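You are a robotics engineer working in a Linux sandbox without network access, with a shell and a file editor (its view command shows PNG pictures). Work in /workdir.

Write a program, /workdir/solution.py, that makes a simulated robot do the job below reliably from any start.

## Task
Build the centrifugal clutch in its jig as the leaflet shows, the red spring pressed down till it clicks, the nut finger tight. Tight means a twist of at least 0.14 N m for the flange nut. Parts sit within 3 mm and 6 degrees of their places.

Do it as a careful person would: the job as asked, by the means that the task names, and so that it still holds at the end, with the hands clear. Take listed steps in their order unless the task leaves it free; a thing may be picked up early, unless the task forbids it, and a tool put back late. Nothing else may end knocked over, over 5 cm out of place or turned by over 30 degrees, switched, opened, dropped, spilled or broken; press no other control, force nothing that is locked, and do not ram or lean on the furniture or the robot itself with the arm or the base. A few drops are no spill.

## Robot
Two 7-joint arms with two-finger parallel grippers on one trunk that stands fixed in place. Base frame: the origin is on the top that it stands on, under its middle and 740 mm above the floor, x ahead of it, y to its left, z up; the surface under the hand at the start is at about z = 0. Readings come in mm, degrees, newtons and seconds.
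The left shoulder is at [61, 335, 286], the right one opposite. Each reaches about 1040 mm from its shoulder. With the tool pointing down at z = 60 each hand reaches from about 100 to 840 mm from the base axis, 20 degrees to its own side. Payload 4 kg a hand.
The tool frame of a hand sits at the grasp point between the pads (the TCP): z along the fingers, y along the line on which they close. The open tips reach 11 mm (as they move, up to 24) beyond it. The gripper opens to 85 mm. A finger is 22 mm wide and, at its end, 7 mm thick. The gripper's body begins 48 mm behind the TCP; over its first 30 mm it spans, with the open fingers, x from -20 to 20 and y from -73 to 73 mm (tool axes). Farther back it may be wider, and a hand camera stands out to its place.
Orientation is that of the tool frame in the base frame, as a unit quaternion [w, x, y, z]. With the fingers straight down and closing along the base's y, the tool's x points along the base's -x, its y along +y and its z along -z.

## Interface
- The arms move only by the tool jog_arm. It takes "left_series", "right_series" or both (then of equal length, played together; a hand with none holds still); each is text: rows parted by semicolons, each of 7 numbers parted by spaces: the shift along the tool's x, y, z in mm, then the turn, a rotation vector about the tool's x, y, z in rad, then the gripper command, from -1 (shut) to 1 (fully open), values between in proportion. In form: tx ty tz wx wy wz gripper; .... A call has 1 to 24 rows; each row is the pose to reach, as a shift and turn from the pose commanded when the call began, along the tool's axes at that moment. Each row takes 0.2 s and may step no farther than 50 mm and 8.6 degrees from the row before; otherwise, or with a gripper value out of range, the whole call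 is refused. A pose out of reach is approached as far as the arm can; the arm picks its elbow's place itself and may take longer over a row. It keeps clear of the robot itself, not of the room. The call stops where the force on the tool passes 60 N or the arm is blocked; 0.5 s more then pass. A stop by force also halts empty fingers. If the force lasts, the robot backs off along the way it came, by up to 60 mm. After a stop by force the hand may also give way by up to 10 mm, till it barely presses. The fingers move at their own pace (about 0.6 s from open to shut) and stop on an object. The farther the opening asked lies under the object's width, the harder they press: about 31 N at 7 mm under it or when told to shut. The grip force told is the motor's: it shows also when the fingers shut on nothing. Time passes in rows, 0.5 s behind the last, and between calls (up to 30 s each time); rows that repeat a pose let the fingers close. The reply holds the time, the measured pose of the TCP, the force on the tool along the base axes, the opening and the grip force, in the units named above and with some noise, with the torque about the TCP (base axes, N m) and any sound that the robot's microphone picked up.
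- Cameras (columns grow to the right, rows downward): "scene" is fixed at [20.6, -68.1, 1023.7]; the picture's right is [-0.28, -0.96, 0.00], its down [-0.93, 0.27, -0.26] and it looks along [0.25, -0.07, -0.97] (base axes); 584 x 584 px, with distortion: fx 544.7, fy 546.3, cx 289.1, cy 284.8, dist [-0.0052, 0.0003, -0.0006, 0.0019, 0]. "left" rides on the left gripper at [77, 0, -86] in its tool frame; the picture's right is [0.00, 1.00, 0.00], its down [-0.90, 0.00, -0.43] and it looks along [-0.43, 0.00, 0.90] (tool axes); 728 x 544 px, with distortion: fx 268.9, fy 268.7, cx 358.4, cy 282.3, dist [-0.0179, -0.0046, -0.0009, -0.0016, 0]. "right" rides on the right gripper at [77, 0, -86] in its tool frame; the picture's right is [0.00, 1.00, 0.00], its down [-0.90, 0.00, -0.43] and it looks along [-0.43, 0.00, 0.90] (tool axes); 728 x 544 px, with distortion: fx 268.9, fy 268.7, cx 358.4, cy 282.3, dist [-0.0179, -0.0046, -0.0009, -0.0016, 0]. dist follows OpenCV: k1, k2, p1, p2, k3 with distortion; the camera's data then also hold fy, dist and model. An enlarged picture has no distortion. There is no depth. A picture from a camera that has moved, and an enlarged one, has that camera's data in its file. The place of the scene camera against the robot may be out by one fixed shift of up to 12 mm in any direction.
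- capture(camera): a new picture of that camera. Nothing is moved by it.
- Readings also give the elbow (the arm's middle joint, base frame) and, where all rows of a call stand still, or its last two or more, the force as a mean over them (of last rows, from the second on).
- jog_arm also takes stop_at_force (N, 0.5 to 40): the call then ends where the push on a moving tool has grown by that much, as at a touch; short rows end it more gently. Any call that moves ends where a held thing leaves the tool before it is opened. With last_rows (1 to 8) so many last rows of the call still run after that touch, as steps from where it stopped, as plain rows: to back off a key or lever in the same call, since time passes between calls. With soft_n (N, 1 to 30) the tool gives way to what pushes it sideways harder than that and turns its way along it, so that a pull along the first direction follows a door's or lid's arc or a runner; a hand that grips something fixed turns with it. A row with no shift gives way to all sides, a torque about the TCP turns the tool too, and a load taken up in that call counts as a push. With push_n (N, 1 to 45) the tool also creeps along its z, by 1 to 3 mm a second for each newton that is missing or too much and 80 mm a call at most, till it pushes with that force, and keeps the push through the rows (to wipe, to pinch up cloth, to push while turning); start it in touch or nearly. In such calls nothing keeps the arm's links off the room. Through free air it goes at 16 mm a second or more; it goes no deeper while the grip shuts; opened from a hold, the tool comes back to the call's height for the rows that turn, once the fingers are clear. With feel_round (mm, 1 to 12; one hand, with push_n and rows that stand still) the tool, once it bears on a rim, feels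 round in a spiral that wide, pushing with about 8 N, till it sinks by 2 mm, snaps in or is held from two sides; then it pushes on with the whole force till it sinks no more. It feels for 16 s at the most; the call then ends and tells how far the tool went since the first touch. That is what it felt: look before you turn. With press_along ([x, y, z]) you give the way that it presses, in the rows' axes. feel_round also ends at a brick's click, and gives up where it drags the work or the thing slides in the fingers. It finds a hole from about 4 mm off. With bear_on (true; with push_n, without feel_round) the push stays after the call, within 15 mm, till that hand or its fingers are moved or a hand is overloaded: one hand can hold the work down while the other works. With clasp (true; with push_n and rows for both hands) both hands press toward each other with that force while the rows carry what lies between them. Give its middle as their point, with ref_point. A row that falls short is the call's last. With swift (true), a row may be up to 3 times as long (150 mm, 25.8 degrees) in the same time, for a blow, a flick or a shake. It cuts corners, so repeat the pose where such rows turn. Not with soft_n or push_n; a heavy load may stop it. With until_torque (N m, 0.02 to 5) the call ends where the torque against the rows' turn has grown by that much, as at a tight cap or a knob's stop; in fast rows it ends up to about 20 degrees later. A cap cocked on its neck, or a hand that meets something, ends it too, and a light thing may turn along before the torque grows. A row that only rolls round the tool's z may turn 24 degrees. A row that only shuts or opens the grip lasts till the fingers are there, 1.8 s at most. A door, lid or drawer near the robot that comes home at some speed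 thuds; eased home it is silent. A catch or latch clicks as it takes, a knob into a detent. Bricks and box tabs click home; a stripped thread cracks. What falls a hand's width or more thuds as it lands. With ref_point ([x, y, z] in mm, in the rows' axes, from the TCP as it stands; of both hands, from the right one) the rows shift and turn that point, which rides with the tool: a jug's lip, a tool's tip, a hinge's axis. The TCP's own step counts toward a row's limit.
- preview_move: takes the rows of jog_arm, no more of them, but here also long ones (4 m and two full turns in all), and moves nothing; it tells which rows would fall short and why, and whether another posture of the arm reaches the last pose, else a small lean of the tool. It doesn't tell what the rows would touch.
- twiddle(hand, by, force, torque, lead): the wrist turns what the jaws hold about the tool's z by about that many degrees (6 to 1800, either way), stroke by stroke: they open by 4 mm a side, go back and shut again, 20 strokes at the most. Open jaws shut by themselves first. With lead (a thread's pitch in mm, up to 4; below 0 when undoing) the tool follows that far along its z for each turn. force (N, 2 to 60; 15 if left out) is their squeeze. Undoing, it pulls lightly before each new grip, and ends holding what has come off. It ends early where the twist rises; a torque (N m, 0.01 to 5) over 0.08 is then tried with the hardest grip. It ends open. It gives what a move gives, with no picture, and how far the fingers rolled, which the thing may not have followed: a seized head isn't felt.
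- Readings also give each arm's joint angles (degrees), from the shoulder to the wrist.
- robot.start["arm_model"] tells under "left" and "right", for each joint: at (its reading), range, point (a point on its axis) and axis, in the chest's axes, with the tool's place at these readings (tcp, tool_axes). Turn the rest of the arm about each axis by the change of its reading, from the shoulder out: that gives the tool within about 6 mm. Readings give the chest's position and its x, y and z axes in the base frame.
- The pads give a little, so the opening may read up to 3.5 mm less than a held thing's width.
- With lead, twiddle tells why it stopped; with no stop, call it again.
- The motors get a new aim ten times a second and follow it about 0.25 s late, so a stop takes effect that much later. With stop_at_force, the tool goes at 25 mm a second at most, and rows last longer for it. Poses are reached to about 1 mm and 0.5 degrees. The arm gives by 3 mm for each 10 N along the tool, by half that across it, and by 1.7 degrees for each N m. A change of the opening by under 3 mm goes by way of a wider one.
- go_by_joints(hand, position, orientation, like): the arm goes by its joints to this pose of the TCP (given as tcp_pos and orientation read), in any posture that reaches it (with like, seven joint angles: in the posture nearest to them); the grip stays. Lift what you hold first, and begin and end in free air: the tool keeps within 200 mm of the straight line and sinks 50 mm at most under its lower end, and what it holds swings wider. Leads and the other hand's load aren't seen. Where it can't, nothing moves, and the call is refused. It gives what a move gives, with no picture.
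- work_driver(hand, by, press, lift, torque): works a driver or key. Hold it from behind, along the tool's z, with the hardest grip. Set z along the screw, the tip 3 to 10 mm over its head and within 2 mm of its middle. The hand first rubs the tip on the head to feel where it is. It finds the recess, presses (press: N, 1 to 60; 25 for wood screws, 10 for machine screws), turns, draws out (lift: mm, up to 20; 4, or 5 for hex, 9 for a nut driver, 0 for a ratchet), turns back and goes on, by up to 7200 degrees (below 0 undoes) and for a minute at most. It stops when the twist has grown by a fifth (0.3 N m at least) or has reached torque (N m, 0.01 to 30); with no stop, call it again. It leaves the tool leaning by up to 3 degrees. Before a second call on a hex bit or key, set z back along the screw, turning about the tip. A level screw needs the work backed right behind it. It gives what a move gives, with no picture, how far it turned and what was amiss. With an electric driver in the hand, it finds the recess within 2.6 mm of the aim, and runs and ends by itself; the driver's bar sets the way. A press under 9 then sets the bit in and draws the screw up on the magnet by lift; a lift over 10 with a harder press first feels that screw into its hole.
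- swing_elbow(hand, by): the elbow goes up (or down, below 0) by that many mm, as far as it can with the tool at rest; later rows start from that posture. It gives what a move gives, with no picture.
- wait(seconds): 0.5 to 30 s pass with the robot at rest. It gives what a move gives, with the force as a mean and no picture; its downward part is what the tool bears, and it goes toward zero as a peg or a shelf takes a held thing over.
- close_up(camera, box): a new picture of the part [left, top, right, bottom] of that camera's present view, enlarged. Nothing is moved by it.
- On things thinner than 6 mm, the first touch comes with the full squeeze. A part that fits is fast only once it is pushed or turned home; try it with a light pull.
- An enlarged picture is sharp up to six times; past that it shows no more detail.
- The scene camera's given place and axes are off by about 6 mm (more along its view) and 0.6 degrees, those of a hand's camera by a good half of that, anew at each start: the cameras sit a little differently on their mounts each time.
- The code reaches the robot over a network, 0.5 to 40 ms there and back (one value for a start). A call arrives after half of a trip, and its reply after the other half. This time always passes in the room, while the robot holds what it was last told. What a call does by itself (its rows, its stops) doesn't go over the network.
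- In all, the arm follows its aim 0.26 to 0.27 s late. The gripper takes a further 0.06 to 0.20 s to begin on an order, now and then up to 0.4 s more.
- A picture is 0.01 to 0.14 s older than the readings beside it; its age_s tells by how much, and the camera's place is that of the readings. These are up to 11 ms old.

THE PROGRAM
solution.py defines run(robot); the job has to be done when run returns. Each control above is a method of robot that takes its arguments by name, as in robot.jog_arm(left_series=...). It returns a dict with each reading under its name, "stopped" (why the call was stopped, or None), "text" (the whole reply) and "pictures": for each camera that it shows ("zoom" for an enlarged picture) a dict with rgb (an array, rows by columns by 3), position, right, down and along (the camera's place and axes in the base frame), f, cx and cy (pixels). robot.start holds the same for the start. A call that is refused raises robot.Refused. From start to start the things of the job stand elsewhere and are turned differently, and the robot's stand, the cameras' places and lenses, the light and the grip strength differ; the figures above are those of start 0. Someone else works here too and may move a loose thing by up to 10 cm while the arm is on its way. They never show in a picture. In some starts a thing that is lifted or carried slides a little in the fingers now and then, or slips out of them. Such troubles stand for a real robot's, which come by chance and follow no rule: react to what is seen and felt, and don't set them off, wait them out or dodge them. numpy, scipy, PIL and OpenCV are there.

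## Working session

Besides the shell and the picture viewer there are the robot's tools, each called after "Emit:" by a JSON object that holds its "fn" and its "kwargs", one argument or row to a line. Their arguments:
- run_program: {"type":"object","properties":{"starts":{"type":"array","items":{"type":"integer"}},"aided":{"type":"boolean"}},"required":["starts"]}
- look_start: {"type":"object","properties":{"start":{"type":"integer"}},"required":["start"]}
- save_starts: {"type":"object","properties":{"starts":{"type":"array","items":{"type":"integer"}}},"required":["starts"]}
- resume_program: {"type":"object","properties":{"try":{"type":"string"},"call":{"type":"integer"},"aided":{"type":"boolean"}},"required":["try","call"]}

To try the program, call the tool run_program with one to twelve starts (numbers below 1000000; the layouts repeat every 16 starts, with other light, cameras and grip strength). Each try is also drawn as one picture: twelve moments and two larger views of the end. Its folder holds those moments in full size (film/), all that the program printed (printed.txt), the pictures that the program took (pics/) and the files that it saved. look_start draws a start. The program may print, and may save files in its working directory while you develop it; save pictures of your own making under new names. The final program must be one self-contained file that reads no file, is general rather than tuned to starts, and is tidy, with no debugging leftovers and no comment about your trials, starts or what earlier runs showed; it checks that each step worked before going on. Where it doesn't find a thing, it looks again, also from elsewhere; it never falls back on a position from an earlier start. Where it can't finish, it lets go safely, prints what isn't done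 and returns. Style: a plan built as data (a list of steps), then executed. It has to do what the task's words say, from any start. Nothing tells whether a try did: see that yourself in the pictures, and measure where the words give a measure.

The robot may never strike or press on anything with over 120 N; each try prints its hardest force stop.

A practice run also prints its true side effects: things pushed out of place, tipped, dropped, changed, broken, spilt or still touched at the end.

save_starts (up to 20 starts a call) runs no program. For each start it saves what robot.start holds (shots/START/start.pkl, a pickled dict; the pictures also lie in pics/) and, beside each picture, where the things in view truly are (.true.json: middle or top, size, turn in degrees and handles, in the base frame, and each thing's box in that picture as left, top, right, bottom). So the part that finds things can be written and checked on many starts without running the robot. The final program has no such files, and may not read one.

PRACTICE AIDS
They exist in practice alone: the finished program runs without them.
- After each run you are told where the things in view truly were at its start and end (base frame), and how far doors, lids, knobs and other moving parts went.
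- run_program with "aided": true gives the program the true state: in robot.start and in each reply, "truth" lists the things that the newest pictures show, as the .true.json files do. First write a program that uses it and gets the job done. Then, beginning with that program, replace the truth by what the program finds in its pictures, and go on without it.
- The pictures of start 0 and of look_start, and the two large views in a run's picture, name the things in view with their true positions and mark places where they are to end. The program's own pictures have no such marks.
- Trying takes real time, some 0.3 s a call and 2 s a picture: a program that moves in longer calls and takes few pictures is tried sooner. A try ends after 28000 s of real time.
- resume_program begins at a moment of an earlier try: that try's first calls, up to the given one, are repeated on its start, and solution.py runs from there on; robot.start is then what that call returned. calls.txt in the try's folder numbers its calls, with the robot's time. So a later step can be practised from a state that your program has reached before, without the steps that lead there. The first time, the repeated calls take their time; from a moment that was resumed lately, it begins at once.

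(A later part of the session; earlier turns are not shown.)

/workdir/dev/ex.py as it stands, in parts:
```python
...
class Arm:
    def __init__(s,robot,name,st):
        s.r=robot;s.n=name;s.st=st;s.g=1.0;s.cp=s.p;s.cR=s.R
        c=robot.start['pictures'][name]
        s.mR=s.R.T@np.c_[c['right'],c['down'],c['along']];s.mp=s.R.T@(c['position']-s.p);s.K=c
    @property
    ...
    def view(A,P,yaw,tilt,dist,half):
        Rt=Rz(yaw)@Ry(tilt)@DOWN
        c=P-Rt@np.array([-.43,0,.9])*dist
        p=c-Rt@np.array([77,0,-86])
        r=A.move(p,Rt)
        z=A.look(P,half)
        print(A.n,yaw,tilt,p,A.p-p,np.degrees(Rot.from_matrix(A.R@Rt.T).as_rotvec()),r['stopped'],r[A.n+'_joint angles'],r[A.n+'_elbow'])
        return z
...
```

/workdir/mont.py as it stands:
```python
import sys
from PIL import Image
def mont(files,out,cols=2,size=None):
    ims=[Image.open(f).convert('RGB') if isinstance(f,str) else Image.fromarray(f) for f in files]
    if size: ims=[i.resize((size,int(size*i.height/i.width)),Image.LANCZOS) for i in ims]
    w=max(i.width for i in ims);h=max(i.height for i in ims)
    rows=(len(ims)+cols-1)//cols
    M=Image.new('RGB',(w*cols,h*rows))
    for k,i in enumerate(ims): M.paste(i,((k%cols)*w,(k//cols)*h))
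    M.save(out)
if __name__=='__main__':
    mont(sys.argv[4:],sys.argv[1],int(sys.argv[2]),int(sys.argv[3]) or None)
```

Emit:
{"fn": "run_program", "kwargs": {
  "starts": [14],
  "aided": true
}}

```text
start 14: the program ran to its end; ended at 105 s after 80 calls; force stops 0; side effects: none; picture: runs/005_start14/film.png
truly, at the start (base frame, mm): clutch shoe middle [197.0, -124.0, 22.0], turned -176.0 degrees; clutch shoe middle [421.0, 103.0, 22.0], turned -71.0 degrees; clutch shoe middle [116.0, 20.0, 15.0], turned -8.0 degrees; three-cornered shoe cover middle [227.0, 120.0, 24.0], turned -90.0 degrees; drum spacer middle [375.0, -375.0, 18.0], turned 180.0 degrees; bronze bush middle [389.0, -307.0, 23.0], turned -85.0 degrees; sprocket drum middle [286.0, -243.0, 36.0], turned -115.0 degrees; drum washer middle [210.0, -330.0, 24.0], turned -90.0 degrees; red garter spring middle [325.0, 120.0, 26.0], turned -90.0 degrees; flange nut middle [411.0, -212.0, 20.0], turned 177.0 degrees; clutch leaflet middle [564.0, -13.0, 133.0], turned -90.0 degrees; clutch back plate middle [270.0, -100.0, 63.0], turned -90.0 degrees; clutch board middle [280.0, -100.0, 14.0], turned -90.0 degrees
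truly, at the end (base frame, mm): clutch shoe middle [197.0, -124.0, 22.0], turned -176.0 degrees; clutch shoe middle [421.0, 103.0, 22.0], turned -71.0 degrees; clutch shoe middle [116.0, 20.0, 15.0], turned -8.0 degrees; three-cornered shoe cover middle [227.0, 120.0, 24.0], turned -90.0 degrees; drum spacer middle [375.0, -375.0, 18.0], turned 180.0 degrees; bronze bush middle [389.0, -307.0, 23.0], turned -85.0 degrees; sprocket drum middle [286.0, -243.0, 36.0], turned -115.0 degrees; drum washer middle [210.0, -330.0, 24.0], turned -90.0 degrees; red garter spring middle [325.0, 120.0, 26.0], turned -90.0 degrees; flange nut middle [411.0, -212.0, 20.0], turned 177.0 degrees; clutch back plate middle [270.0, -100.0, 63.0], turned -90.0 degrees; clutch board middle [280.0, -100.0, 14.0], turned -90.0 degrees; clutch leaflet middle [564.0, -13.0, 133.0], turned -90.0 degrees
, 26.6, 110.5] [186.9, 258.1, 680.8]
right 0 25 [ 317.38 -243.    144.94] [-0.28 -0.2  -0.64] [ 0.06  0.07 -0.25] None [50.6, 36.1, 56.5, 113.3, -27.7, 74.8, -158.9] [225.7, -139.8, 622.9]
right 0 -10 [ 249.22 -243.    143.24] [8.48 0.9  1.06] [0.21 4.73 0.25] None [115.9, 12.8, 104.5, 145.0, -20.6, 34.7, -174.7] [29.4, -236.0, 696.3]
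right -90 -30 [ 286.   -188.21  112.91] [-10.5  -20.49  12.09] [ 6.72  7.19 32.88] None [84.4, 104.5, 146.2, 133.2, -50.7, 117.6, -175.5] [118.2, 73.6, 177.5]
right -170 -35 [ 346.36 -232.36  107.84] [-70.86  22.26  16.96] [ 16.83  -1.08 111.66] None [84.1, 104.4, 146.2, 133.3, -50.6, 117.5, -175.5] [117.6, 70.4, 178.1]
right 0 25 [ 442.9  -212.     74.09] [0.6  0.6  0.81] [ 0.11 -0.04 -0.02] None [50.4, 72.7, 81.7, 90.2, -57.5, 102.0, -142.1] [326.4, -28.7, 404.9]
right -45 0 [ 415.28 -216.28   82.5 ] [0.12 0.18 0.7 ] [ 0.42 -0.18  0.08] None [66.8, 73.3, 99.6, 120.2, -71.1, 89.9, -170.1] [230.0, 38.8, 401.6]
right -170 -30 [ 436.62 -207.48   77.15] [-19.82  -8.52   5.25] [ 32.19 -10.33 112.67] None [61.8, 94.7, 120.2, 118.0, -77.0, 117.1, -175.3] [271.5, 32.6, 247.2]
right 0 25 [ 420.9  -307.     77.09] [0.   0.1  0.81] [ 0.11  0.07 -0.02] None [43.2, 72.6, 84.5, 97.8, -53.5, 97.9, -127.4] [359.7, -63.5, 407.4]
right -45 0 [ 393.28 -311.28   85.5 ] [-0.38 -0.32  0.4 ] [ 0.21 -0.09 -0.03] None [54.4, 71.5, 101.6, 127.0, -68.4, 87.9, -151.0] [305.3, -8.0, 415.1]
right -170 -30 [ 414.62 -302.48   80.15] [-17.32  -8.22   5.25] [27.44 -8.87 95.18] None [50.3, 97.3, 124.3, 121.7, -70.8, 117.4, -175.3] [339.9, -18.6, 228.3]
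right 0 25 [ 406.9  -375.     72.09] [-0.4  -1.6   0.01] [ 0.1  -0.18  0.45] None [36.3, 74.4, 86.7, 100.9, -53.1, 95.2, -116.4] [394.5, -96.9, 394.4]
right -45 0 [ 379.28 -379.28   80.5 ] [-0.28 -1.02  0.3 ] [ 0.17 -0.19 -0.03] None [42.5, 71.9, 101.8, 129.3, -68.9, 87.6, -136.9] [361.2, -65.8, 410.7]
right -170 -30 [ 400.62 -370.48   75.15] [-16.72  -8.42   3.95] [23.67 -7.91 84.14] None [40.6, 100.6, 126.3, 123.2, -70.2, 117.3, -175.5] [384.9, -75.2, 204.0]
right 0 25 [ 241.9  -330.     78.09] [0.3  0.   1.71] [ 0.31  0.29 -0.19] None [51.0, 69.0, 92.8, 132.1, -47.4, 83.9, -104.2] [318.7, -27.9, 433.4]
right -45 0 [ 214.28 -334.28   86.5 ] [13.82  1.48 -2.8 ] [ 4.74 11.15 20.32] None [46.4, 78.5, 116.6, 144.9, -49.5, 95.1, -101.1] [350.8, -40.6, 365.2]
right -170 -30 [ 235.62 -325.48   81.15] [-4.32 -3.12  1.45] [25.49 -1.74 63.57] None [48.1, 104.0, 134.1, 138.5, -43.5, 117.6, -175.7] [343.4, -41.0, 178.8]
```

```bash
cd /workdir; head -19 runs/005_start14/printed.txt | cut -c1-200; python3 -c "
import pickle
from mont import mont
D=pickle.load(open('runs/005_start14/D.pkl','rb'))
mont([z['rgb'] for z in D['jig'][4:]+D['shoe'][3:]+D['spring'][2:]+D['cover'][:1]+D['drum'][:3]+D['nut']+D['spacer'][::2]],'/tmp/a.png',4,480)"
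```

```text
left 0 25 [ 301.48 -100.    161.97] [-0.18  0.1   1.33] [ 0.25 -0.04  0.06] None [47.1, 44.0, -3.8, 73.7, -16.4, 79.5, 135.2] [261.8, 119.6, 587.7]
left 0 0 [ 252.4 -100.   175. ] [ 0.6 -0.8 -0.5] [0. 0. 0.] None [68.2, 29.3, 3.8, 93.1, -2.2, 57.6, 116.2] [143.7, 139.0, 655.8]
left 60 20 [281.37 -80.32 164.34] [ 0.73  0.42 -0.04] [-0.14 -0.26  0.  ] None [54.6, 25.9, 7.7, 105.9, -31.6, 46.3, 93.9] [172.4, 181.6, 663.5]
left 120 25 [254.26 -72.74 161.97] [-0.06 -0.06 -0.27] [ 0.01 -0.19  0.18] None [95.4, 18.7, 36.9, 125.9, -36.5, 16.5, 30.4] [52.5, 190.7, 684.3]
left 180 0 [ 287.6 -100.   175. ] [0.1 0.7 0. ] [ 0.11 -0.11  0.  ] None [97.0, 41.6, 60.4, 91.4, -37.8, 69.8, -29.1] [32.6, 46.9, 595.9]
left 150 -25 [ 324.81 -131.64  157.07] [0.19 0.14 0.53] [ 0.   -0.15  0.2 ] None [68.9, 58.8, 41.0, 51.7, -38.1, 104.1, -7.6] [194.3, -4.7, 497.7]
left 90 -35 [ 270.   -178.66  144.65] [12.8  12.16  2.65] [-2.56 -1.47 13.85] None [70.1, 69.2, 8.3, 25.5, -1.0, 117.2, 10.7] [197.9, -38.2, 434.5]
left 45 -35 [ 214.38 -155.62  144.65] [41.22 -6.48  2.35] [-1.71 -0.09 35.42] None [78.3, 62.8, 7.6, 40.8, 8.6, 106.6, 26.6] [141.3, -38.7, 477.9]
left 0 25 [452.85 103.    81.07] [-0.75  0.5  -1.07] [-0.15 -0.04  0.39] None [9.1, 53.6, -27.1, 77.6, 9.4, 74.7, 145.2] [395.6, 282.6, 540.0]
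left 0 -10 [413.21 103.    88.66] [-1.21  0.   -0.56] [0.1  0.24 0.12] None [26.3, 29.8, -14.7, 117.3, 28.6, 29.0, 116.7] [247.5, 244.5, 651.4]
left 90 -10 [421.    95.21  88.66] [-0.9   0.39 -0.86] [-0.02 -0.09  0.07] None [45.3, 36.4, 10.1, 101.6, 2.8, 48.5, 51.1] [242.4, 157.4, 620.9]
left 180 -10 [428.79 103.    88.66] [-0.79  0.5  -0.36] [ 0.25 -0.13  0.21] None [45.6, 39.8, 27.1, 98.5, -24.7, 57.3, -7.2] [253.7, 140.2, 604.6]
left 120 -30 [436.06  76.91  81.97] [-1.06 -0.01 -0.17] [-0.06 -0.    0.03] None [48.9, 54.5, 17.0, 72.2, -1.9, 82.3, 25.2] [289.6, 74.4, 528.6]
left 0 25 [356.85 120.    85.07] [-1.05  0.2  -0.97] [-0.17 -0.18  0.27] None [12.2, 42.8, -21.4, 99.2, 1.8, 61.7, 147.6] [337.0, 277.1, 595.4]
left 0 -10 [317.21 120.    92.66] [-1.11  0.   -0.66] [0.2  0.02 0.36] None [42.7, 21.3, -4.1, 132.1, 24.7, 21.6, 110.6] [175.3, 231.8, 675.2]
left 90 -30 [325.    89.88  85.97] [-1.2   0.22 -0.77] [-0.   -0.16 -0.04] None [71.7, 43.2, 24.0, 100.8, 3.0, 62.3, 37.7] [158.0, 60.4, 593.3]
left 90 -30 [227.    89.88  83.97] [-1.1   0.22 -0.67] [-0.   -0.16 -0.04] None [82.4, 39.3, 22.2, 110.1, 0.1, 59.5, 28.3] [100.3, 66.3, 609.8]
left 90 25 [227.   151.85  83.07] [ -0.9  -17.95  -0.07] [15.18  0.13  0.22] None [32.4, 17.8, -9.9, 145.0, -21.4, 11.8, 68.8] [168.4, 264.7, 690.2]
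left 0 0 [230.9 120.   91. ] [ 0.5  0.3 -0.2] [ 0.   -0.23 -0.23] None [32.8, 20.6, -22.2, 135.2, 17.7, 26.6, 110.5] [186.9, 258.1, 680.8]
```

View /tmp/a.png

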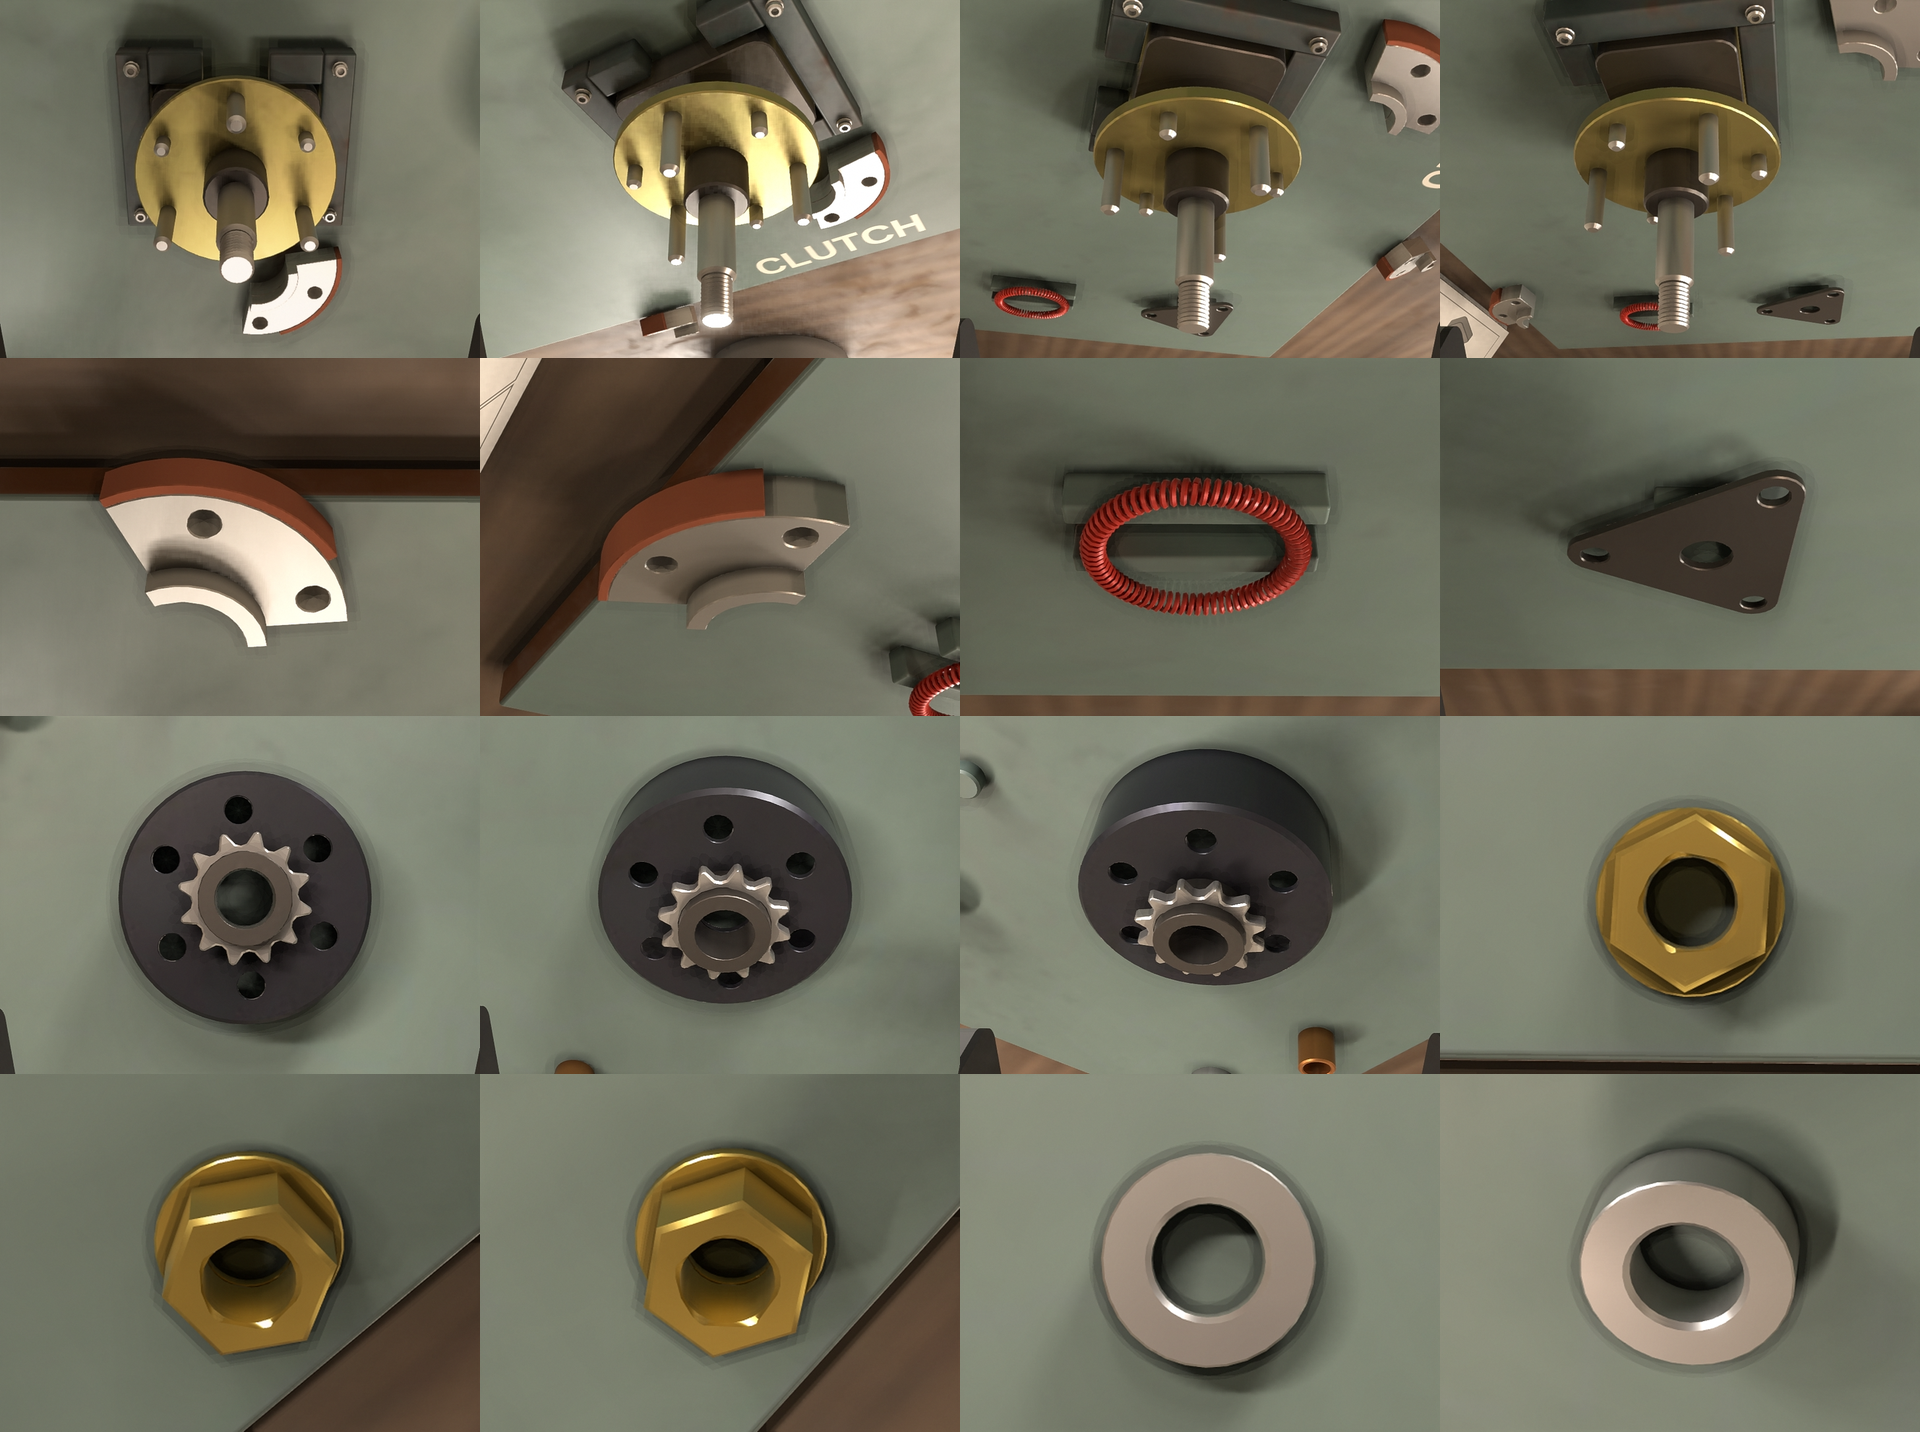

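```bash
cd /workdir; cat > dev/p1_geo.py <<'E'
"""Builds the centrifugal clutch in its jig. Lengths are in mm, angles in degrees, poses are 4 x 4 matrices."""
import itertools
from dataclasses import dataclass, field

import cv2
import numpy as np
from scipy.spatial.transform import Rotation

X, Y, Z = np.eye(3)


# ---------------------------------------------------------------- poses

def pose(position=(0, 0, 0), rotation=None):
    matrix = np.eye(4)
    matrix[:3, 3] = position
    if rotation is not None:
        matrix[:3, :3] = rotation
    return matrix


def shift(x=0.0, y=0.0, z=0.0):
    return pose((x, y, z))


def turn(axis, angle):
    return pose(rotation=Rotation.from_rotvec(unit(axis) * np.radians(angle)).as_matrix())


def twist(vector):
    """The pose for a shift (first three numbers) and a rotation vector in rad (last three)."""
    return pose(vector[:3], Rotation.from_rotvec(vector[3:]).as_matrix())


def untwist(matrix):
    return np.r_[matrix[:3, 3], Rotation.from_matrix(matrix[:3, :3]).as_rotvec()]


def inverse(matrix):
    return pose(-matrix[:3, :3].T @ matrix[:3, 3], matrix[:3, :3].T)


def apply(matrix, points):
    return np.asarray(points, float) @ matrix[:3, :3].T + matrix[:3, 3]


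def unit(vectors):
    vectors = np.asarray(vectors, float)
    return vectors / (np.linalg.norm(vectors, axis=-1, keepdims=True) + 1e-12)


def norm(vector):
    return float(np.linalg.norm(vector))


def angle_between(a, b):
    return float(np.degrees(np.arccos(np.clip(unit(a) @ unit(b), -1, 1))))


def wrap(angle, period=360.0):
    return (angle + period / 2) % period - period / 2


def heading(vector):
    return float(np.degrees(np.arctan2(vector[1], vector[0])))


def polar(radius, angle):
    return np.stack([radius * np.cos(np.radians(angle)), radius * np.sin(np.radians(angle))], -1)


def swing(a, b):
    """The smallest turn that takes direction a to direction b."""
    axis = np.cross(a, b)
    if norm(axis) < 1e-6:
        axis = np.cross(a, X if abs(unit(a)[0]) < 0.9 else Y)
    return turn(axis, angle_between(a, b))


def turned_in_place(matrix, rotation):
    return pose(matrix[:3, 3], rotation[:3, :3] @ matrix[:3, :3])


def levelled(matrix):
    return turned_in_place(matrix, swing(matrix[:3, 2], Z))


def tilt_of(matrix):
    return angle_between(matrix[:3, 2], Z)
E
cat > dev/p2_shape.py <<'E'


# ---------------------------------------------------------------- shapes

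def arc(radius, start=0.0, end=360.0, at=(0, 0)):
    whole = abs(end - start) == 360
    count = max(3, int(abs(end - start) / 6))
    return polar(radius, np.linspace(start, end, count, endpoint=not whole)) + at


def rectangle(x0, x1, y0, y1):
    return np.array([[x0, y0], [x1, y0], [x1, y1], [x0, y1]], float)


class Shape:
    """A solid made of prisms along z. It knows its edges, and what it hides from a camera."""
    CELL = 0.5

    def __init__(self, spacing=1.0):
        self.spacing = spacing
        self.points, self.tangents = np.zeros((0, 3)), np.zeros((0, 3))
        self.walls, self.prisms, self.hoops = [], [], []
        self.grid = None

    def prism(self, outline, z0, z1, holes=(), bevel=0.0, foot=True, drawn=True):
        """Adds a prism with a counter-clockwise outline; its top edges may be bevelled."""
        self.prisms.append((outline, holes, z0, z1))
        for loop in [outline, *(hole[::-1] for hole in holes)] if drawn else []:
            along = unit(np.roll(loop, -1, 0) - loop)
            before = np.roll(along, 1, 0)
            outward = np.c_[along[:, 1], -along[:, 0]]
            cosine = (along * before).sum(1)
            inward = -(outward + np.roll(outward, 1, 0)) / (1 + cosine[:, None])
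            self.walls.append((loop, outward, cosine < 0.8, z0, z1 - bevel))
            self.rim(loop, z1 - bevel)
            if bevel:
                self.rim(loop + bevel * inward, z1)
            if foot:
                self.rim(loop, z0)
        return self

    def cylinder(self, radius, z0, z1, at=(0, 0), bore=0.0, **options):
        return self.prism(arc(radius, at=at), z0, z1, [arc(bore, at=at)] if bore else [], **options)

    def hoop(self, radius, thickness):
        self.hoops.append((radius, thickness / 2))
        return self.cylinder(radius + thickness / 3, thickness / 6, thickness * 5 / 6,
                             bore=radius - thickness / 3, drawn=False)

    def rim(self, loop, z):
        closed = np.vstack([loop, loop[:1]])
        run = np.r_[0, np.cumsum(np.linalg.norm(np.diff(closed, axis=0), axis=1))]
        count = max(8, int(run[-1] / self.spacing))
        marks = (np.arange(count) + 0.5) * run[-1] / count
        points = np.c_[np.interp(marks, run, closed[:, 0]), np.interp(marks, run, closed[:, 1]), np.full(count, z)]
        along = unit(np.diff(closed, axis=0))[np.searchsorted(run, marks) - 1]
        self.points = np.vstack([self.points, points])
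        self.tangents = np.vstack([self.tangents, np.c_[along, np.zeros(count)]])

    def build(self):
        """Fills the grid of cells that tells inside from outside."""
        self.corners = np.vstack([np.c_[outline, np.full(len(outline), z)]
                                  for outline, _, *heights in self.prisms for z in heights])
        self.low, self.high = self.corners.min(0) - 1, self.corners.max(0) + 1
        self.middle = (self.low + self.high) / 2
        self.radius = float(np.linalg.norm(self.corners - self.middle, axis=1).max())
        size = np.ceil((self.high - self.low) / self.CELL).astype(int) + 1
        self.grid = np.zeros(size, bool)
        for outline, holes, z0, z1 in self.prisms:
            layer = np.zeros(size[:2], np.uint8)
            for loop, value in [(outline, 1), *((hole, 0) for hole in holes)]:
                cells = np.round((loop - self.low[:2]) / self.CELL * 16).astype(np.int32)
                cv2.fillPoly(layer, [cells[:, ::-1].copy()], value, shift=4)
            layer = cv2.erode(layer, np.ones((3, 3), np.uint8))
            first, last = np.round((np.array([z0, z1]) - self.low[2]) / self.CELL).astype(int)
            self.grid[:, :, first + 1:last] |= layer[:, :, None] > 0
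        return self

    def contains(self, points):
        cells = np.round((points - self.low) / self.CELL).astype(int)
        cells = np.clip(cells, 0, np.array(self.grid.shape) - 1)
        return self.grid[cells[..., 0], cells[..., 1], cells[..., 2]]

    def hides(self, points, eye):
        """Which of the points this solid hides from the eye (all in the solid's own frame)."""
        rays = unit(eye - points)
        with np.errstate(divide="ignore", invalid="ignore"):
            a, b = (self.low - points) / rays, (self.high - points) / rays
        enter = np.maximum(np.nanmax(np.minimum(a, b), 1), 0.3)
        leave = np.nanmin(np.maximum(a, b), 1)
        hidden = np.zeros(len(points), bool)
        hit = leave > enter
        if hit.any():
            steps = enter[hit, None] + np.arange(0, (leave - enter)[hit].max(), 0.8)
            hidden[hit] = self.contains(points[hit, None] + rays[hit, None] * steps[..., None]).any(1)
        return hidden

    def edges(self, eye):
        """Points and directions of the edges and outlines that an eye sees."""
        points, tangents = [self.points], [self.tangents]
        for loop, outward, sharp, z0, z1 in self.walls:
            facing = ((eye[:2] - loop) * outward).sum(1) > 0
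            heights = np.arange(z0 + self.spacing / 2, z1, self.spacing)
            for corner in loop[sharp | (facing != np.roll(facing, 1))]:
                points.append(np.c_[np.tile(corner, (len(heights), 1)), heights])
                tangents.append(np.tile(Z, (len(heights), 1)))
        for radius, half in self.hoops:
            angles = np.arange(0, 360, np.degrees(self.spacing / radius))
            core = np.c_[polar(radius, angles), np.full(len(angles), half)]
            along = np.c_[polar(1, angles + 90), np.zeros(len(angles))]
            across = half * unit(np.cross(along, eye - core))
            points += [core + across, core - across]
            tangents += [along, along]
        points, tangents = np.vstack(points), np.vstack(tangents)
        end_on = np.abs((unit(eye - points) * tangents).sum(1)) > 0.96
        seen = ~self.hides(points, eye) & ~end_on
        return points[seen], tangents[seen]
E
cat > dev/p4_view.py <<'E'


# ---------------------------------------------------------------- pictures

class View:
    """A picture with the pose of its camera; `screens` are (shape, pose) pairs that may hide things in it."""

    def __init__(self, picture, correction=None):
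        self.rgb = np.ascontiguousarray(picture["rgb"])
        axes = np.c_[picture["right"], picture["down"], picture["along"]]
        self.told = pose(picture["position"], Rotation.from_matrix(axes).as_matrix())
        self.pose = self.told if correction is None else self.told @ correction
        self.focal = np.array([picture["f"], picture.get("fy", picture["f"])])
        self.centre = np.array([picture["cx"], picture["cy"]])
        self.bend = picture.get("dist", (0, 0))[:2]
        self.size = np.array(self.rgb.shape[1::-1])
        self.screens = []
        self.tones = {}

    @property
    def eye(self):
        return self.pose[:3, 3]

    def project(self, points):
        local = apply(inverse(self.pose), points)
        flat = local[..., :2] / np.maximum(local[..., 2:], 1.0)
        square = np.minimum((flat ** 2).sum(-1, keepdims=True), 4.0)
        return flat * (1 + self.bend[0] * square + self.bend[1] * square ** 2) * self.focal + self.centre

    def shows(self, pixels, margin=2):
        return ((pixels > margin) & (pixels < self.size - 1 - margin)).all(-1)

    def ray(self, pixels):
        flat = (np.asarray(pixels, float) - self.centre) / self.focal
        flat /= 1 + self.bend[0] * (flat ** 2).sum(-1, keepdims=True)
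        return unit(np.concatenate([flat, np.ones_like(flat[..., :1])], -1)) @ self.pose[:3, :3].T

    def at_height(self, pixels, z):
        rays = self.ray(pixels)
        return self.eye + rays * (z - self.eye[2]) / np.minimum(rays[..., 2:], -0.02)

    def scale(self, point):
        """Pixels per mm at a point."""
        return self.focal[0] / max((point - self.eye) @ self.pose[:3, 2], 1.0)

    def tone(self, blur):
        """Log brightness and two log colour ratios; the latter are stressed, as shadows leave them alone."""
        blur = max(0.8, round(blur * 2) / 2)
        if blur not in self.tones:
            r, g, b = cv2.split(np.log(cv2.GaussianBlur(self.rgb.astype(np.float32), (0, 0), blur) + 25))
            self.tones[blur] = cv2.merge([(r + g + b) / 3, 2.0 * (r - g), 1.2 * ((r + g) / 2 - b)])
        return self.tones[blur]

    def sample(self, image, pixels):
        pixels = pixels.astype(np.float32)
        return cv2.remap(image, pixels[..., 0], pixels[..., 1], cv2.INTER_LINEAR, borderMode=cv2.BORDER_REPLICATE)

    def outline(self, shape, where):
        """The shape's visible edges: points in its own frame, their pixels, and the normals in the picture."""
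        points, tangents = shape.edges(apply(inverse(where), self.eye))
        world = apply(where, points)
        pixels = self.project(world)
        seen = self.shows(pixels)
        for screen, place in self.screens:
            back = inverse(place)
            seen &= ~screen.hides(apply(back, world), apply(back, self.eye))
        along = unit(self.project(apply(where, points + 0.1 * tangents)) - pixels)
        return points[seen], pixels[seen], np.c_[along[:, 1], -along[:, 0]][seen]

    def match(self, shape, where, spread):
        """For each edge point of the shape, the edges that the picture has within a few spreads (mm) of it."""
        points, pixels, normals = self.outline(shape, where)
        if len(points) < 5:
            return None
        scale = self.scale(apply(where, shape.middle))
        spread = max(spread * scale, 0.7)
        step = max(0.5, spread / 4)
        offsets = np.arange(-14, 15) * step
        tone = self.tone(max(step, 0.12 * scale))
        line = pixels[:, None] + normals[:, None] * offsets[:, None]
        aside = np.c_[-normals[:, 1], normals[:, 0]][:, None] * max(1.0, 0.4 * scale, step)
        left, middle, right = (self.sample(tone, line + k * aside) for k in (-1, 0, 1))
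        profile = (left + middle + right) / 3
        width = max(step, 0.12 * scale, 0.8)
        across = np.linalg.norm(profile[:, 2:] - profile[:, :-2], axis=2) / (2 * step)
        along = np.linalg.norm(right - left, axis=2)[:, 1:-1] / (2 * norm(aside[0]))
        a, b, c = across[:, :-2], across[:, 1:-1], across[:, 2:]
        contrast = 2.5 * width * np.maximum(b - 1.5 * along[:, 1:-1], 0)
        strength = contrast ** 2 / (contrast ** 2 + 0.12 ** 2) * ((b > a) & (b >= c))
        found = offsets[2:-2] + step * np.clip((a - c) / (2 * (a + c - 2 * b) - 1e-9), -0.5, 0.5)
        return Match(self, points, pixels, normals, found, strength, spread, scale)


@dataclass
class Match:
    view: View
    points: np.ndarray
    pixels: np.ndarray
    normals: np.ndarray
    found: np.ndarray
    strength: np.ndarray
    spread: float
    scale: float

    def moved(self, where):
        """How far each point lies along its normal from where it was looked for."""
        return ((self.view.project(apply(where, self.points)) - self.pixels) * self.normals).sum(1)

    def pull(self, moved):
        """Each point's way to the edges near it, and how much it counts."""
        gap = self.found - moved[:, None]
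        weight = self.strength * np.exp(-0.5 * (gap / self.spread) ** 2)
        total = weight.sum(1)
        return (weight * gap).sum(1) / (total + 1e-9), total / (total + 0.3)

    def support(self):
        """For each point, from 0 to 1, how well an edge of the picture bears it out."""
        return (np.sqrt(self.strength) * np.exp(-0.5 * (self.found / self.spread) ** 2)).max(1)


def settle(values, limits, spreads, matches_at, moved_at):
    """Moves parameters till model edges lie on picture edges; `limits` are their expected sizes."""
    values, limits = np.array(values, float), np.array(limits, float)
    for spread in spreads:
        matches = matches_at(values, spread)
        if not matches:
            break
        moved = moved_at(values, matches)
        nudges = np.eye(len(values)) * np.minimum(limits, 1.0) * 0.01
        slopes = [(np.concatenate(moved_at(values + nudge, matches)) - np.concatenate(moved)) / nudge.max()
                  for nudge in nudges]
        slope = np.array(slopes).T
        cuts = np.cumsum([len(m) for m in moved])[:-1]
        noise = np.concatenate([np.full(len(m.points), 3 * m.spread) for m in matches])
        change = np.zeros(len(values))
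        for _ in range(6):
            now = np.split(np.concatenate(moved) + slope @ change, cuts)
            gap, weight = (np.concatenate(k) for k in zip(*(m.pull(n) for m, n in zip(matches, now))))
            weighted = slope.T * weight / noise ** 2
            change += np.linalg.solve(weighted @ slope + np.diag(limits ** -2.0),
                                      weighted @ gap - (values + change) / limits ** 2)
        values += change
    return values


COARSE, FINE = (2.0, 1.4, 1.0, 0.7), (0.7, 0.5, 0.35, 0.25, 0.18, 0.18)


def fit(shape, where, views, spreads=FINE, shifts=(10, 10, 10), turns=(20, 20, 20), axes=None):
    """Refines a pose in the views. Shifts and turns say how far it may be off, along `axes` or the base's."""
    frame = pose(apply(where, shape.middle), axes)
    local = inverse(frame) @ where

    def placed(values):
        return frame @ twist(values) @ local

    def matches_at(values, spread):
        return [m for m in (view.match(shape, placed(values), spread) for view in views) if m]

    def moved_at(values, matches):
        return [m.moved(placed(values)) for m in matches]

    limits = np.maximum(np.r_[shifts, np.radians(turns)], 1e-5)
    return placed(settle(np.zeros(6), limits, spreads, matches_at, moved_at))


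def agreement(shape, where, views, spread=0.3):
    """From 0 to 1, how much of the shape's outline the pictures show at this pose."""
    matches = [view.match(shape, where, spread) for view in views]
    return float(np.mean([m.support().mean() if m else 0.0 for m in matches]))
E
cat > dev/meas.py <<'E'
import sys,pickle
sys.path.insert(0,'/workdir')
for f in('p1_geo','p2_shape','p4_view'): exec(open(f'/workdir/dev/{f}.py').read())
from mont import mont
np.set_printoptions(precision=3,suppress=True,linewidth=200)
def draw(view,items,crop=None):
    im=view.rgb.copy()
    for sh,wh in items:
        _,px,_=view.outline(sh,wh)
        for p in px: cv2.circle(im,(int(round(p[0]*16)),int(round(p[1]*16))),20,(0,255,255),-1,cv2.LINE_AA,4)
    return im
def jig(p):
    s=Shape(1.2)
    s.cylinder(p['R'],p['zp']-p['t'],p['zp'],bevel=p['b0'])
    s.cylinder(p['rh'],p['zp'],p['zh'],bevel=p['b1'])
    s.cylinder(p['rs'],p['zh'],p['zs'],bevel=p['b2'])
    s.cylinder(p['rt'],p['zs'],97,bevel=p['b3'],foot=False)
    for k in range(3):
        s.cylinder(p['r1'],p['zp'],p['z1'],at=polar(p['c1'],120*k),bevel=p['b4'])
        s.cylinder(p['r2'],p['zp'],p['z2'],at=polar(p['c2'],120*k+p['a2']),bevel=p['b4'])
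    return s.build()
JP=dict(R=35.5,zp=33,t=3,b0=.5,rh=10.5,zh=52,b1=.6,rs=6,zs=81,b2=.6,rt=5,b3=.8,r1=2.8,z1=58,c1=28,b4=.9,r2=2.4,z2=43,c2=28,a2=60)
E
cat > /tmp/m.py <<'E'
exec(open('/workdir/dev/meas.py').read())
D=pickle.load(open('runs/005_start14/D.pkl','rb'))
V=[View(z) for z in D['jig']]
s=jig(JP);W=shift(270,-100,14)
ims=[]
for i in (0,4,6,7):
    v=V[i]
    w=fit(s,W,[v],(3,2,2,1.4,1,.7,.5),turns=(.1,.1,.5))
    print(untwist(w),agreement(s,w,[v]))
    ims.append(draw(v,[(s,w)]))
mont(ims,'/tmp/a.png',2)
E
python3 /tmp/m.py
```

```text
[ 273.446 -100.966   22.204   -0.      -0.       0.005] 0.6501365542120866
[ 266.939 -102.162   21.715    0.       0.001    0.   ] 0.5975568197138087
[ 268.895 -101.635   22.906    0.       0.       0.003] 0.4200026741381671
[ 268.779 -101.618   23.056    0.      -0.      -0.   ] 0.4349290924290986
```

View /tmp/a.png

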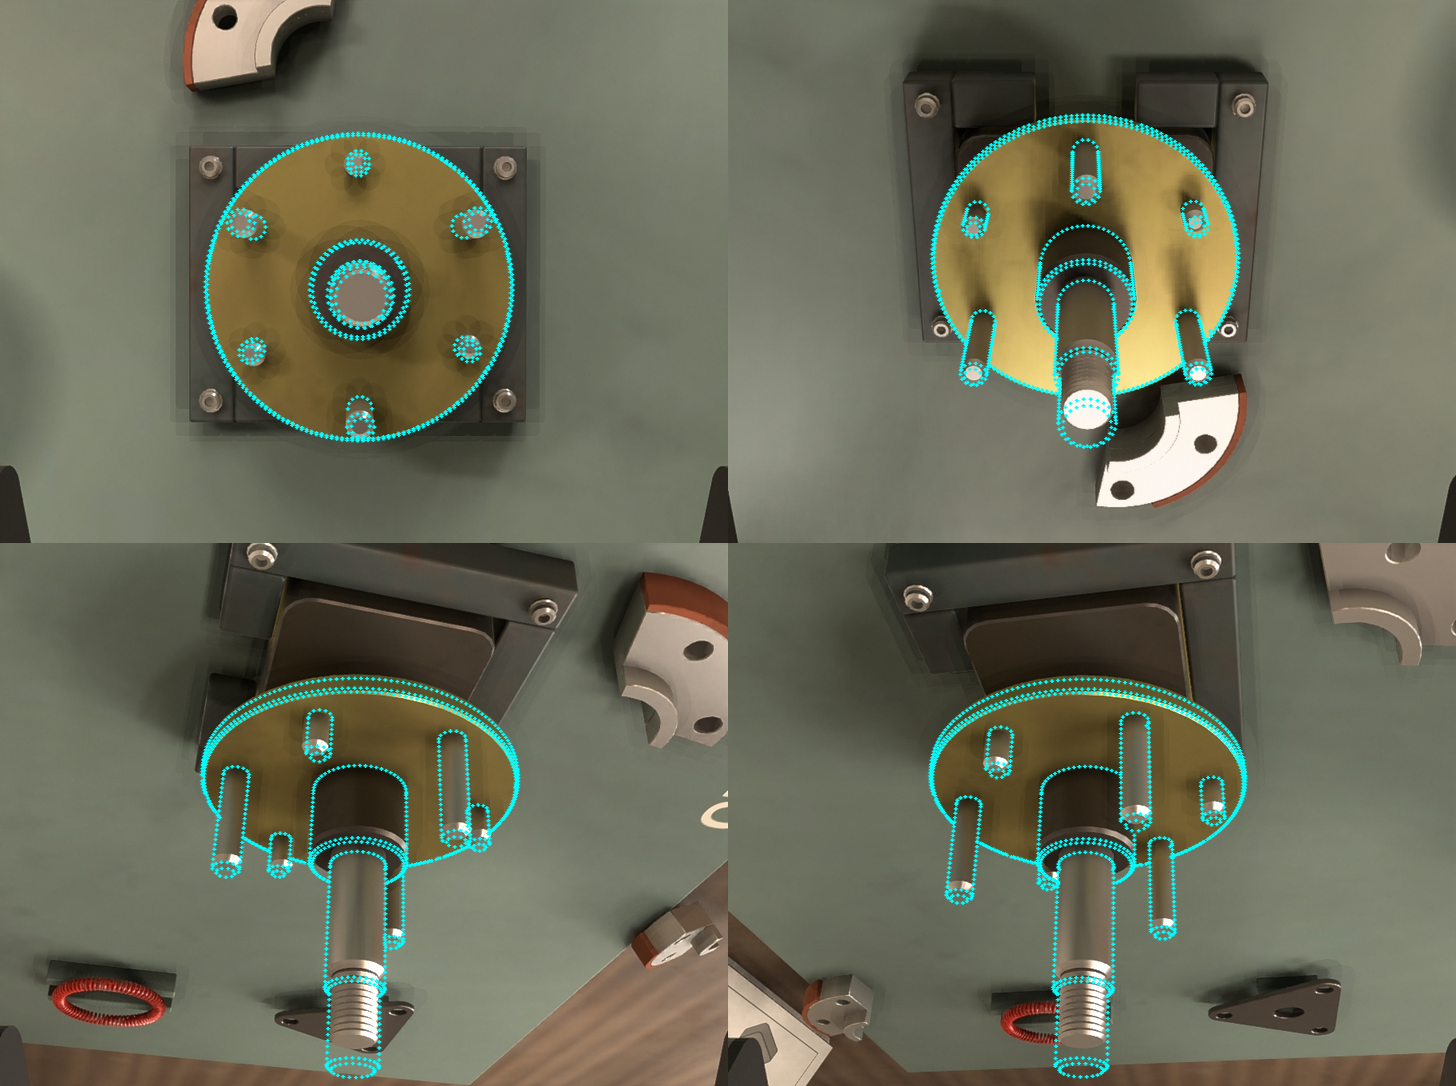

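```bash
cd /workdir; cat >> dev/meas.py <<'E'
def calib(shape,where,views,corr,spreads):
    base=[v.told for v in views]
    def setv(values):
        c=corr@twist(values[6:])
        for v in views: v.pose=v.told@c
        return where@twist(values[:6])
    def matches_at(values,spread):
        w=setv(values);return [m for m in (v.match(shape,w,spread) for v in views) if m]
    def moved_at(values,ms):
        w=setv(values);return [m.moved(w) for m in ms]
    vals=settle(np.zeros(12),[10,10,10,1e-4,1e-4,.1,5,5,5,.02,.02,.02],spreads,matches_at,moved_at)
    return setv(vals),corr@twist(vals[6:])
def tune(maker,P,sets,keys,step,spread,n=4):
    def score(p):
        s=maker(p);t=0
        for w,V in sets:
            for v in V:
                m=v.match(s,w,spread); t+=(m.support()-0.45).sum()
        return t
    for k in keys:
        st=step*(2 if k[0]=='a' else 1)
        xs=np.arange(-n,n+1)*st
        xs=xs[(P[k]+xs>=0)|(k[0]=='a')]
        sc=np.array([score({**P,k:P[k]+x}) for x in xs])
        P[k]=round(float(P[k]+xs[sc.argmax()]),3)
    return P
E
cat > /tmp/m.py <<'E'
exec(open('/workdir/dev/meas.py').read())
import time
D=pickle.load(open('runs/005_start14/D.pkl','rb'))
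V=[View(z) for z in D['jig']]
JP.update(zp=40,zh=57,zs=82,z1=64,z2=49)
W=shift(270,-100,14);C=np.eye(4)
t=time.time()
W,C=calib(jig(JP),W,V,C,(3,2,2,1.4,1,.7,.5))
print(untwist(W),untwist(C),time.time()-t)
for step,spread in((.5,.6),(.25,.4),(.1,.25),(.06,.2)):
    keys=['zp','zh','zs','z1','z2','c1','c2','R'] if step>.3 else [k for k in JP if k!='R' or 1]
    tune(jig,JP,[(W,V)],keys,step,spread,3)
    s=jig(JP)
    W,C=calib(s,W,V,C,(.5,.35,.25,.18,.18))
    print(untwist(W),untwist(C),JP,agreement(s,W,V),time.time()-t,flush=True)
for v in V: print(untwist(inverse(W)@fit(s,W,[v],turns=(.01,.01,2)))*[1,1,1,57,57,57])
pickle.dump((JP,W,C),open('/workdir/dev/jigfit.pkl','wb'))
mont([draw(V[i],[(s,W)]) for i in (0,4,6,7)],'/tmp/a.png',2)
E
python3 /tmp/m.py
```

```text
[ 269.488 -101.532   11.372   -0.       0.       0.012] [-1.461 -4.138  3.52  -0.001  0.004 -0.002] 5.07072377204895
[ 269.497 -101.527   11.717   -0.      -0.       0.002] [-1.497 -5.025  3.038 -0.005  0.004 -0.002] {'R': 35.5, 'zp': 40.0, 't': 3, 'b0': 0.5, 'rh': 10.5, 'zh': 56.0, 'b1': 0.6, 'rs': 6, 'zs': 83.5, 'b2': 0.6, 'rt': 5, 'b3': 0.8, 'r1': 2.8, 'z1': 63.0, 'c1': 28.0, 'b4': 0.9, 'r2': 2.4, 'z2': 48.0, 'c2': 28.0, 'a2': 60} 0.5963194132362362 28.790733814239502
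[ 269.491 -101.549   11.634   -0.      -0.       0.004] [-1.618 -4.96   2.627 -0.004  0.005 -0.004] {'R': 35.5, 'zp': 40.0, 't': 2.25, 'b0': 0.25, 'rh': 11.0, 'zh': 56.0, 'b1': 0.85, 'rs': 6.0, 'zs': 83.75, 'b2': 0.1, 'rt': 5.0, 'b3': 0.05, 'r1': 3.05, 'z1': 62.5, 'c1': 28.0, 'b4': 0.9, 'r2': 2.15, 'z2': 47.5, 'c2': 28.0, 'a2': 61.5} 0.6522215104288932 79.86364006996155
[ 269.506 -101.538   11.536   -0.      -0.       0.004] [-1.67  -4.82   2.874 -0.004  0.005 -0.005] {'R': 35.5, 'zp': 40.0, 't': 1.95, 'b0': 0.25, 'rh': 10.9, 'zh': 56.1, 'b1': 0.75, 'rs': 6.0, 'zs': 83.45, 'b2': 0.1, 'rt': 4.8, 'b3': 0.05, 'r1': 2.95, 'z1': 62.7, 'c1': 27.9, 'b4': 1.1, 'r2': 2.45, 'z2': 47.8, 'c2': 28.0, 'a2': 61.9} 0.6943316442113696 126.31584286689758
[ 269.515 -101.539   11.474   -0.       0.       0.004] [-1.692 -4.708  2.856 -0.003  0.005 -0.005] {'R': 35.5, 'zp': 39.88, 't': 1.77, 'b0': 0.13, 'rh': 10.84, 'zh': 56.1, 'b1': 0.75, 'rs': 6.0, 'zs': 83.27, 'b2': 0.04, 'rt': 4.8, 'b3': 0.05, 'r1': 2.95, 'z1': 62.88, 'c1': 27.9, 'b4': 1.16, 'r2': 2.57, 'z2': 47.98, 'c2': 27.94, 'a2': 61.9} 0.7114117260701487 177.25315952301025
[ 0.009  0.013 -0.027  0.    -0.    -0.039]
[ 0.024 -0.062  0.318 -0.001  0.001  0.042]
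[-0.153  0.021  0.106  0.     0.001 -0.031]
[-0.147 -0.073  0.125 -0.001  0.001 -0.013]
[-0.202 -0.063 -0.658 -0.001 -0.    -0.011]
[-1.238  0.941 -0.839 -0.    -0.     0.009]
[-0.515  2.857 -1.639 -0.001 -0.002 -0.034]
[ 0.607  2.939 -1.695 -0.001 -0.    -0.083]
```

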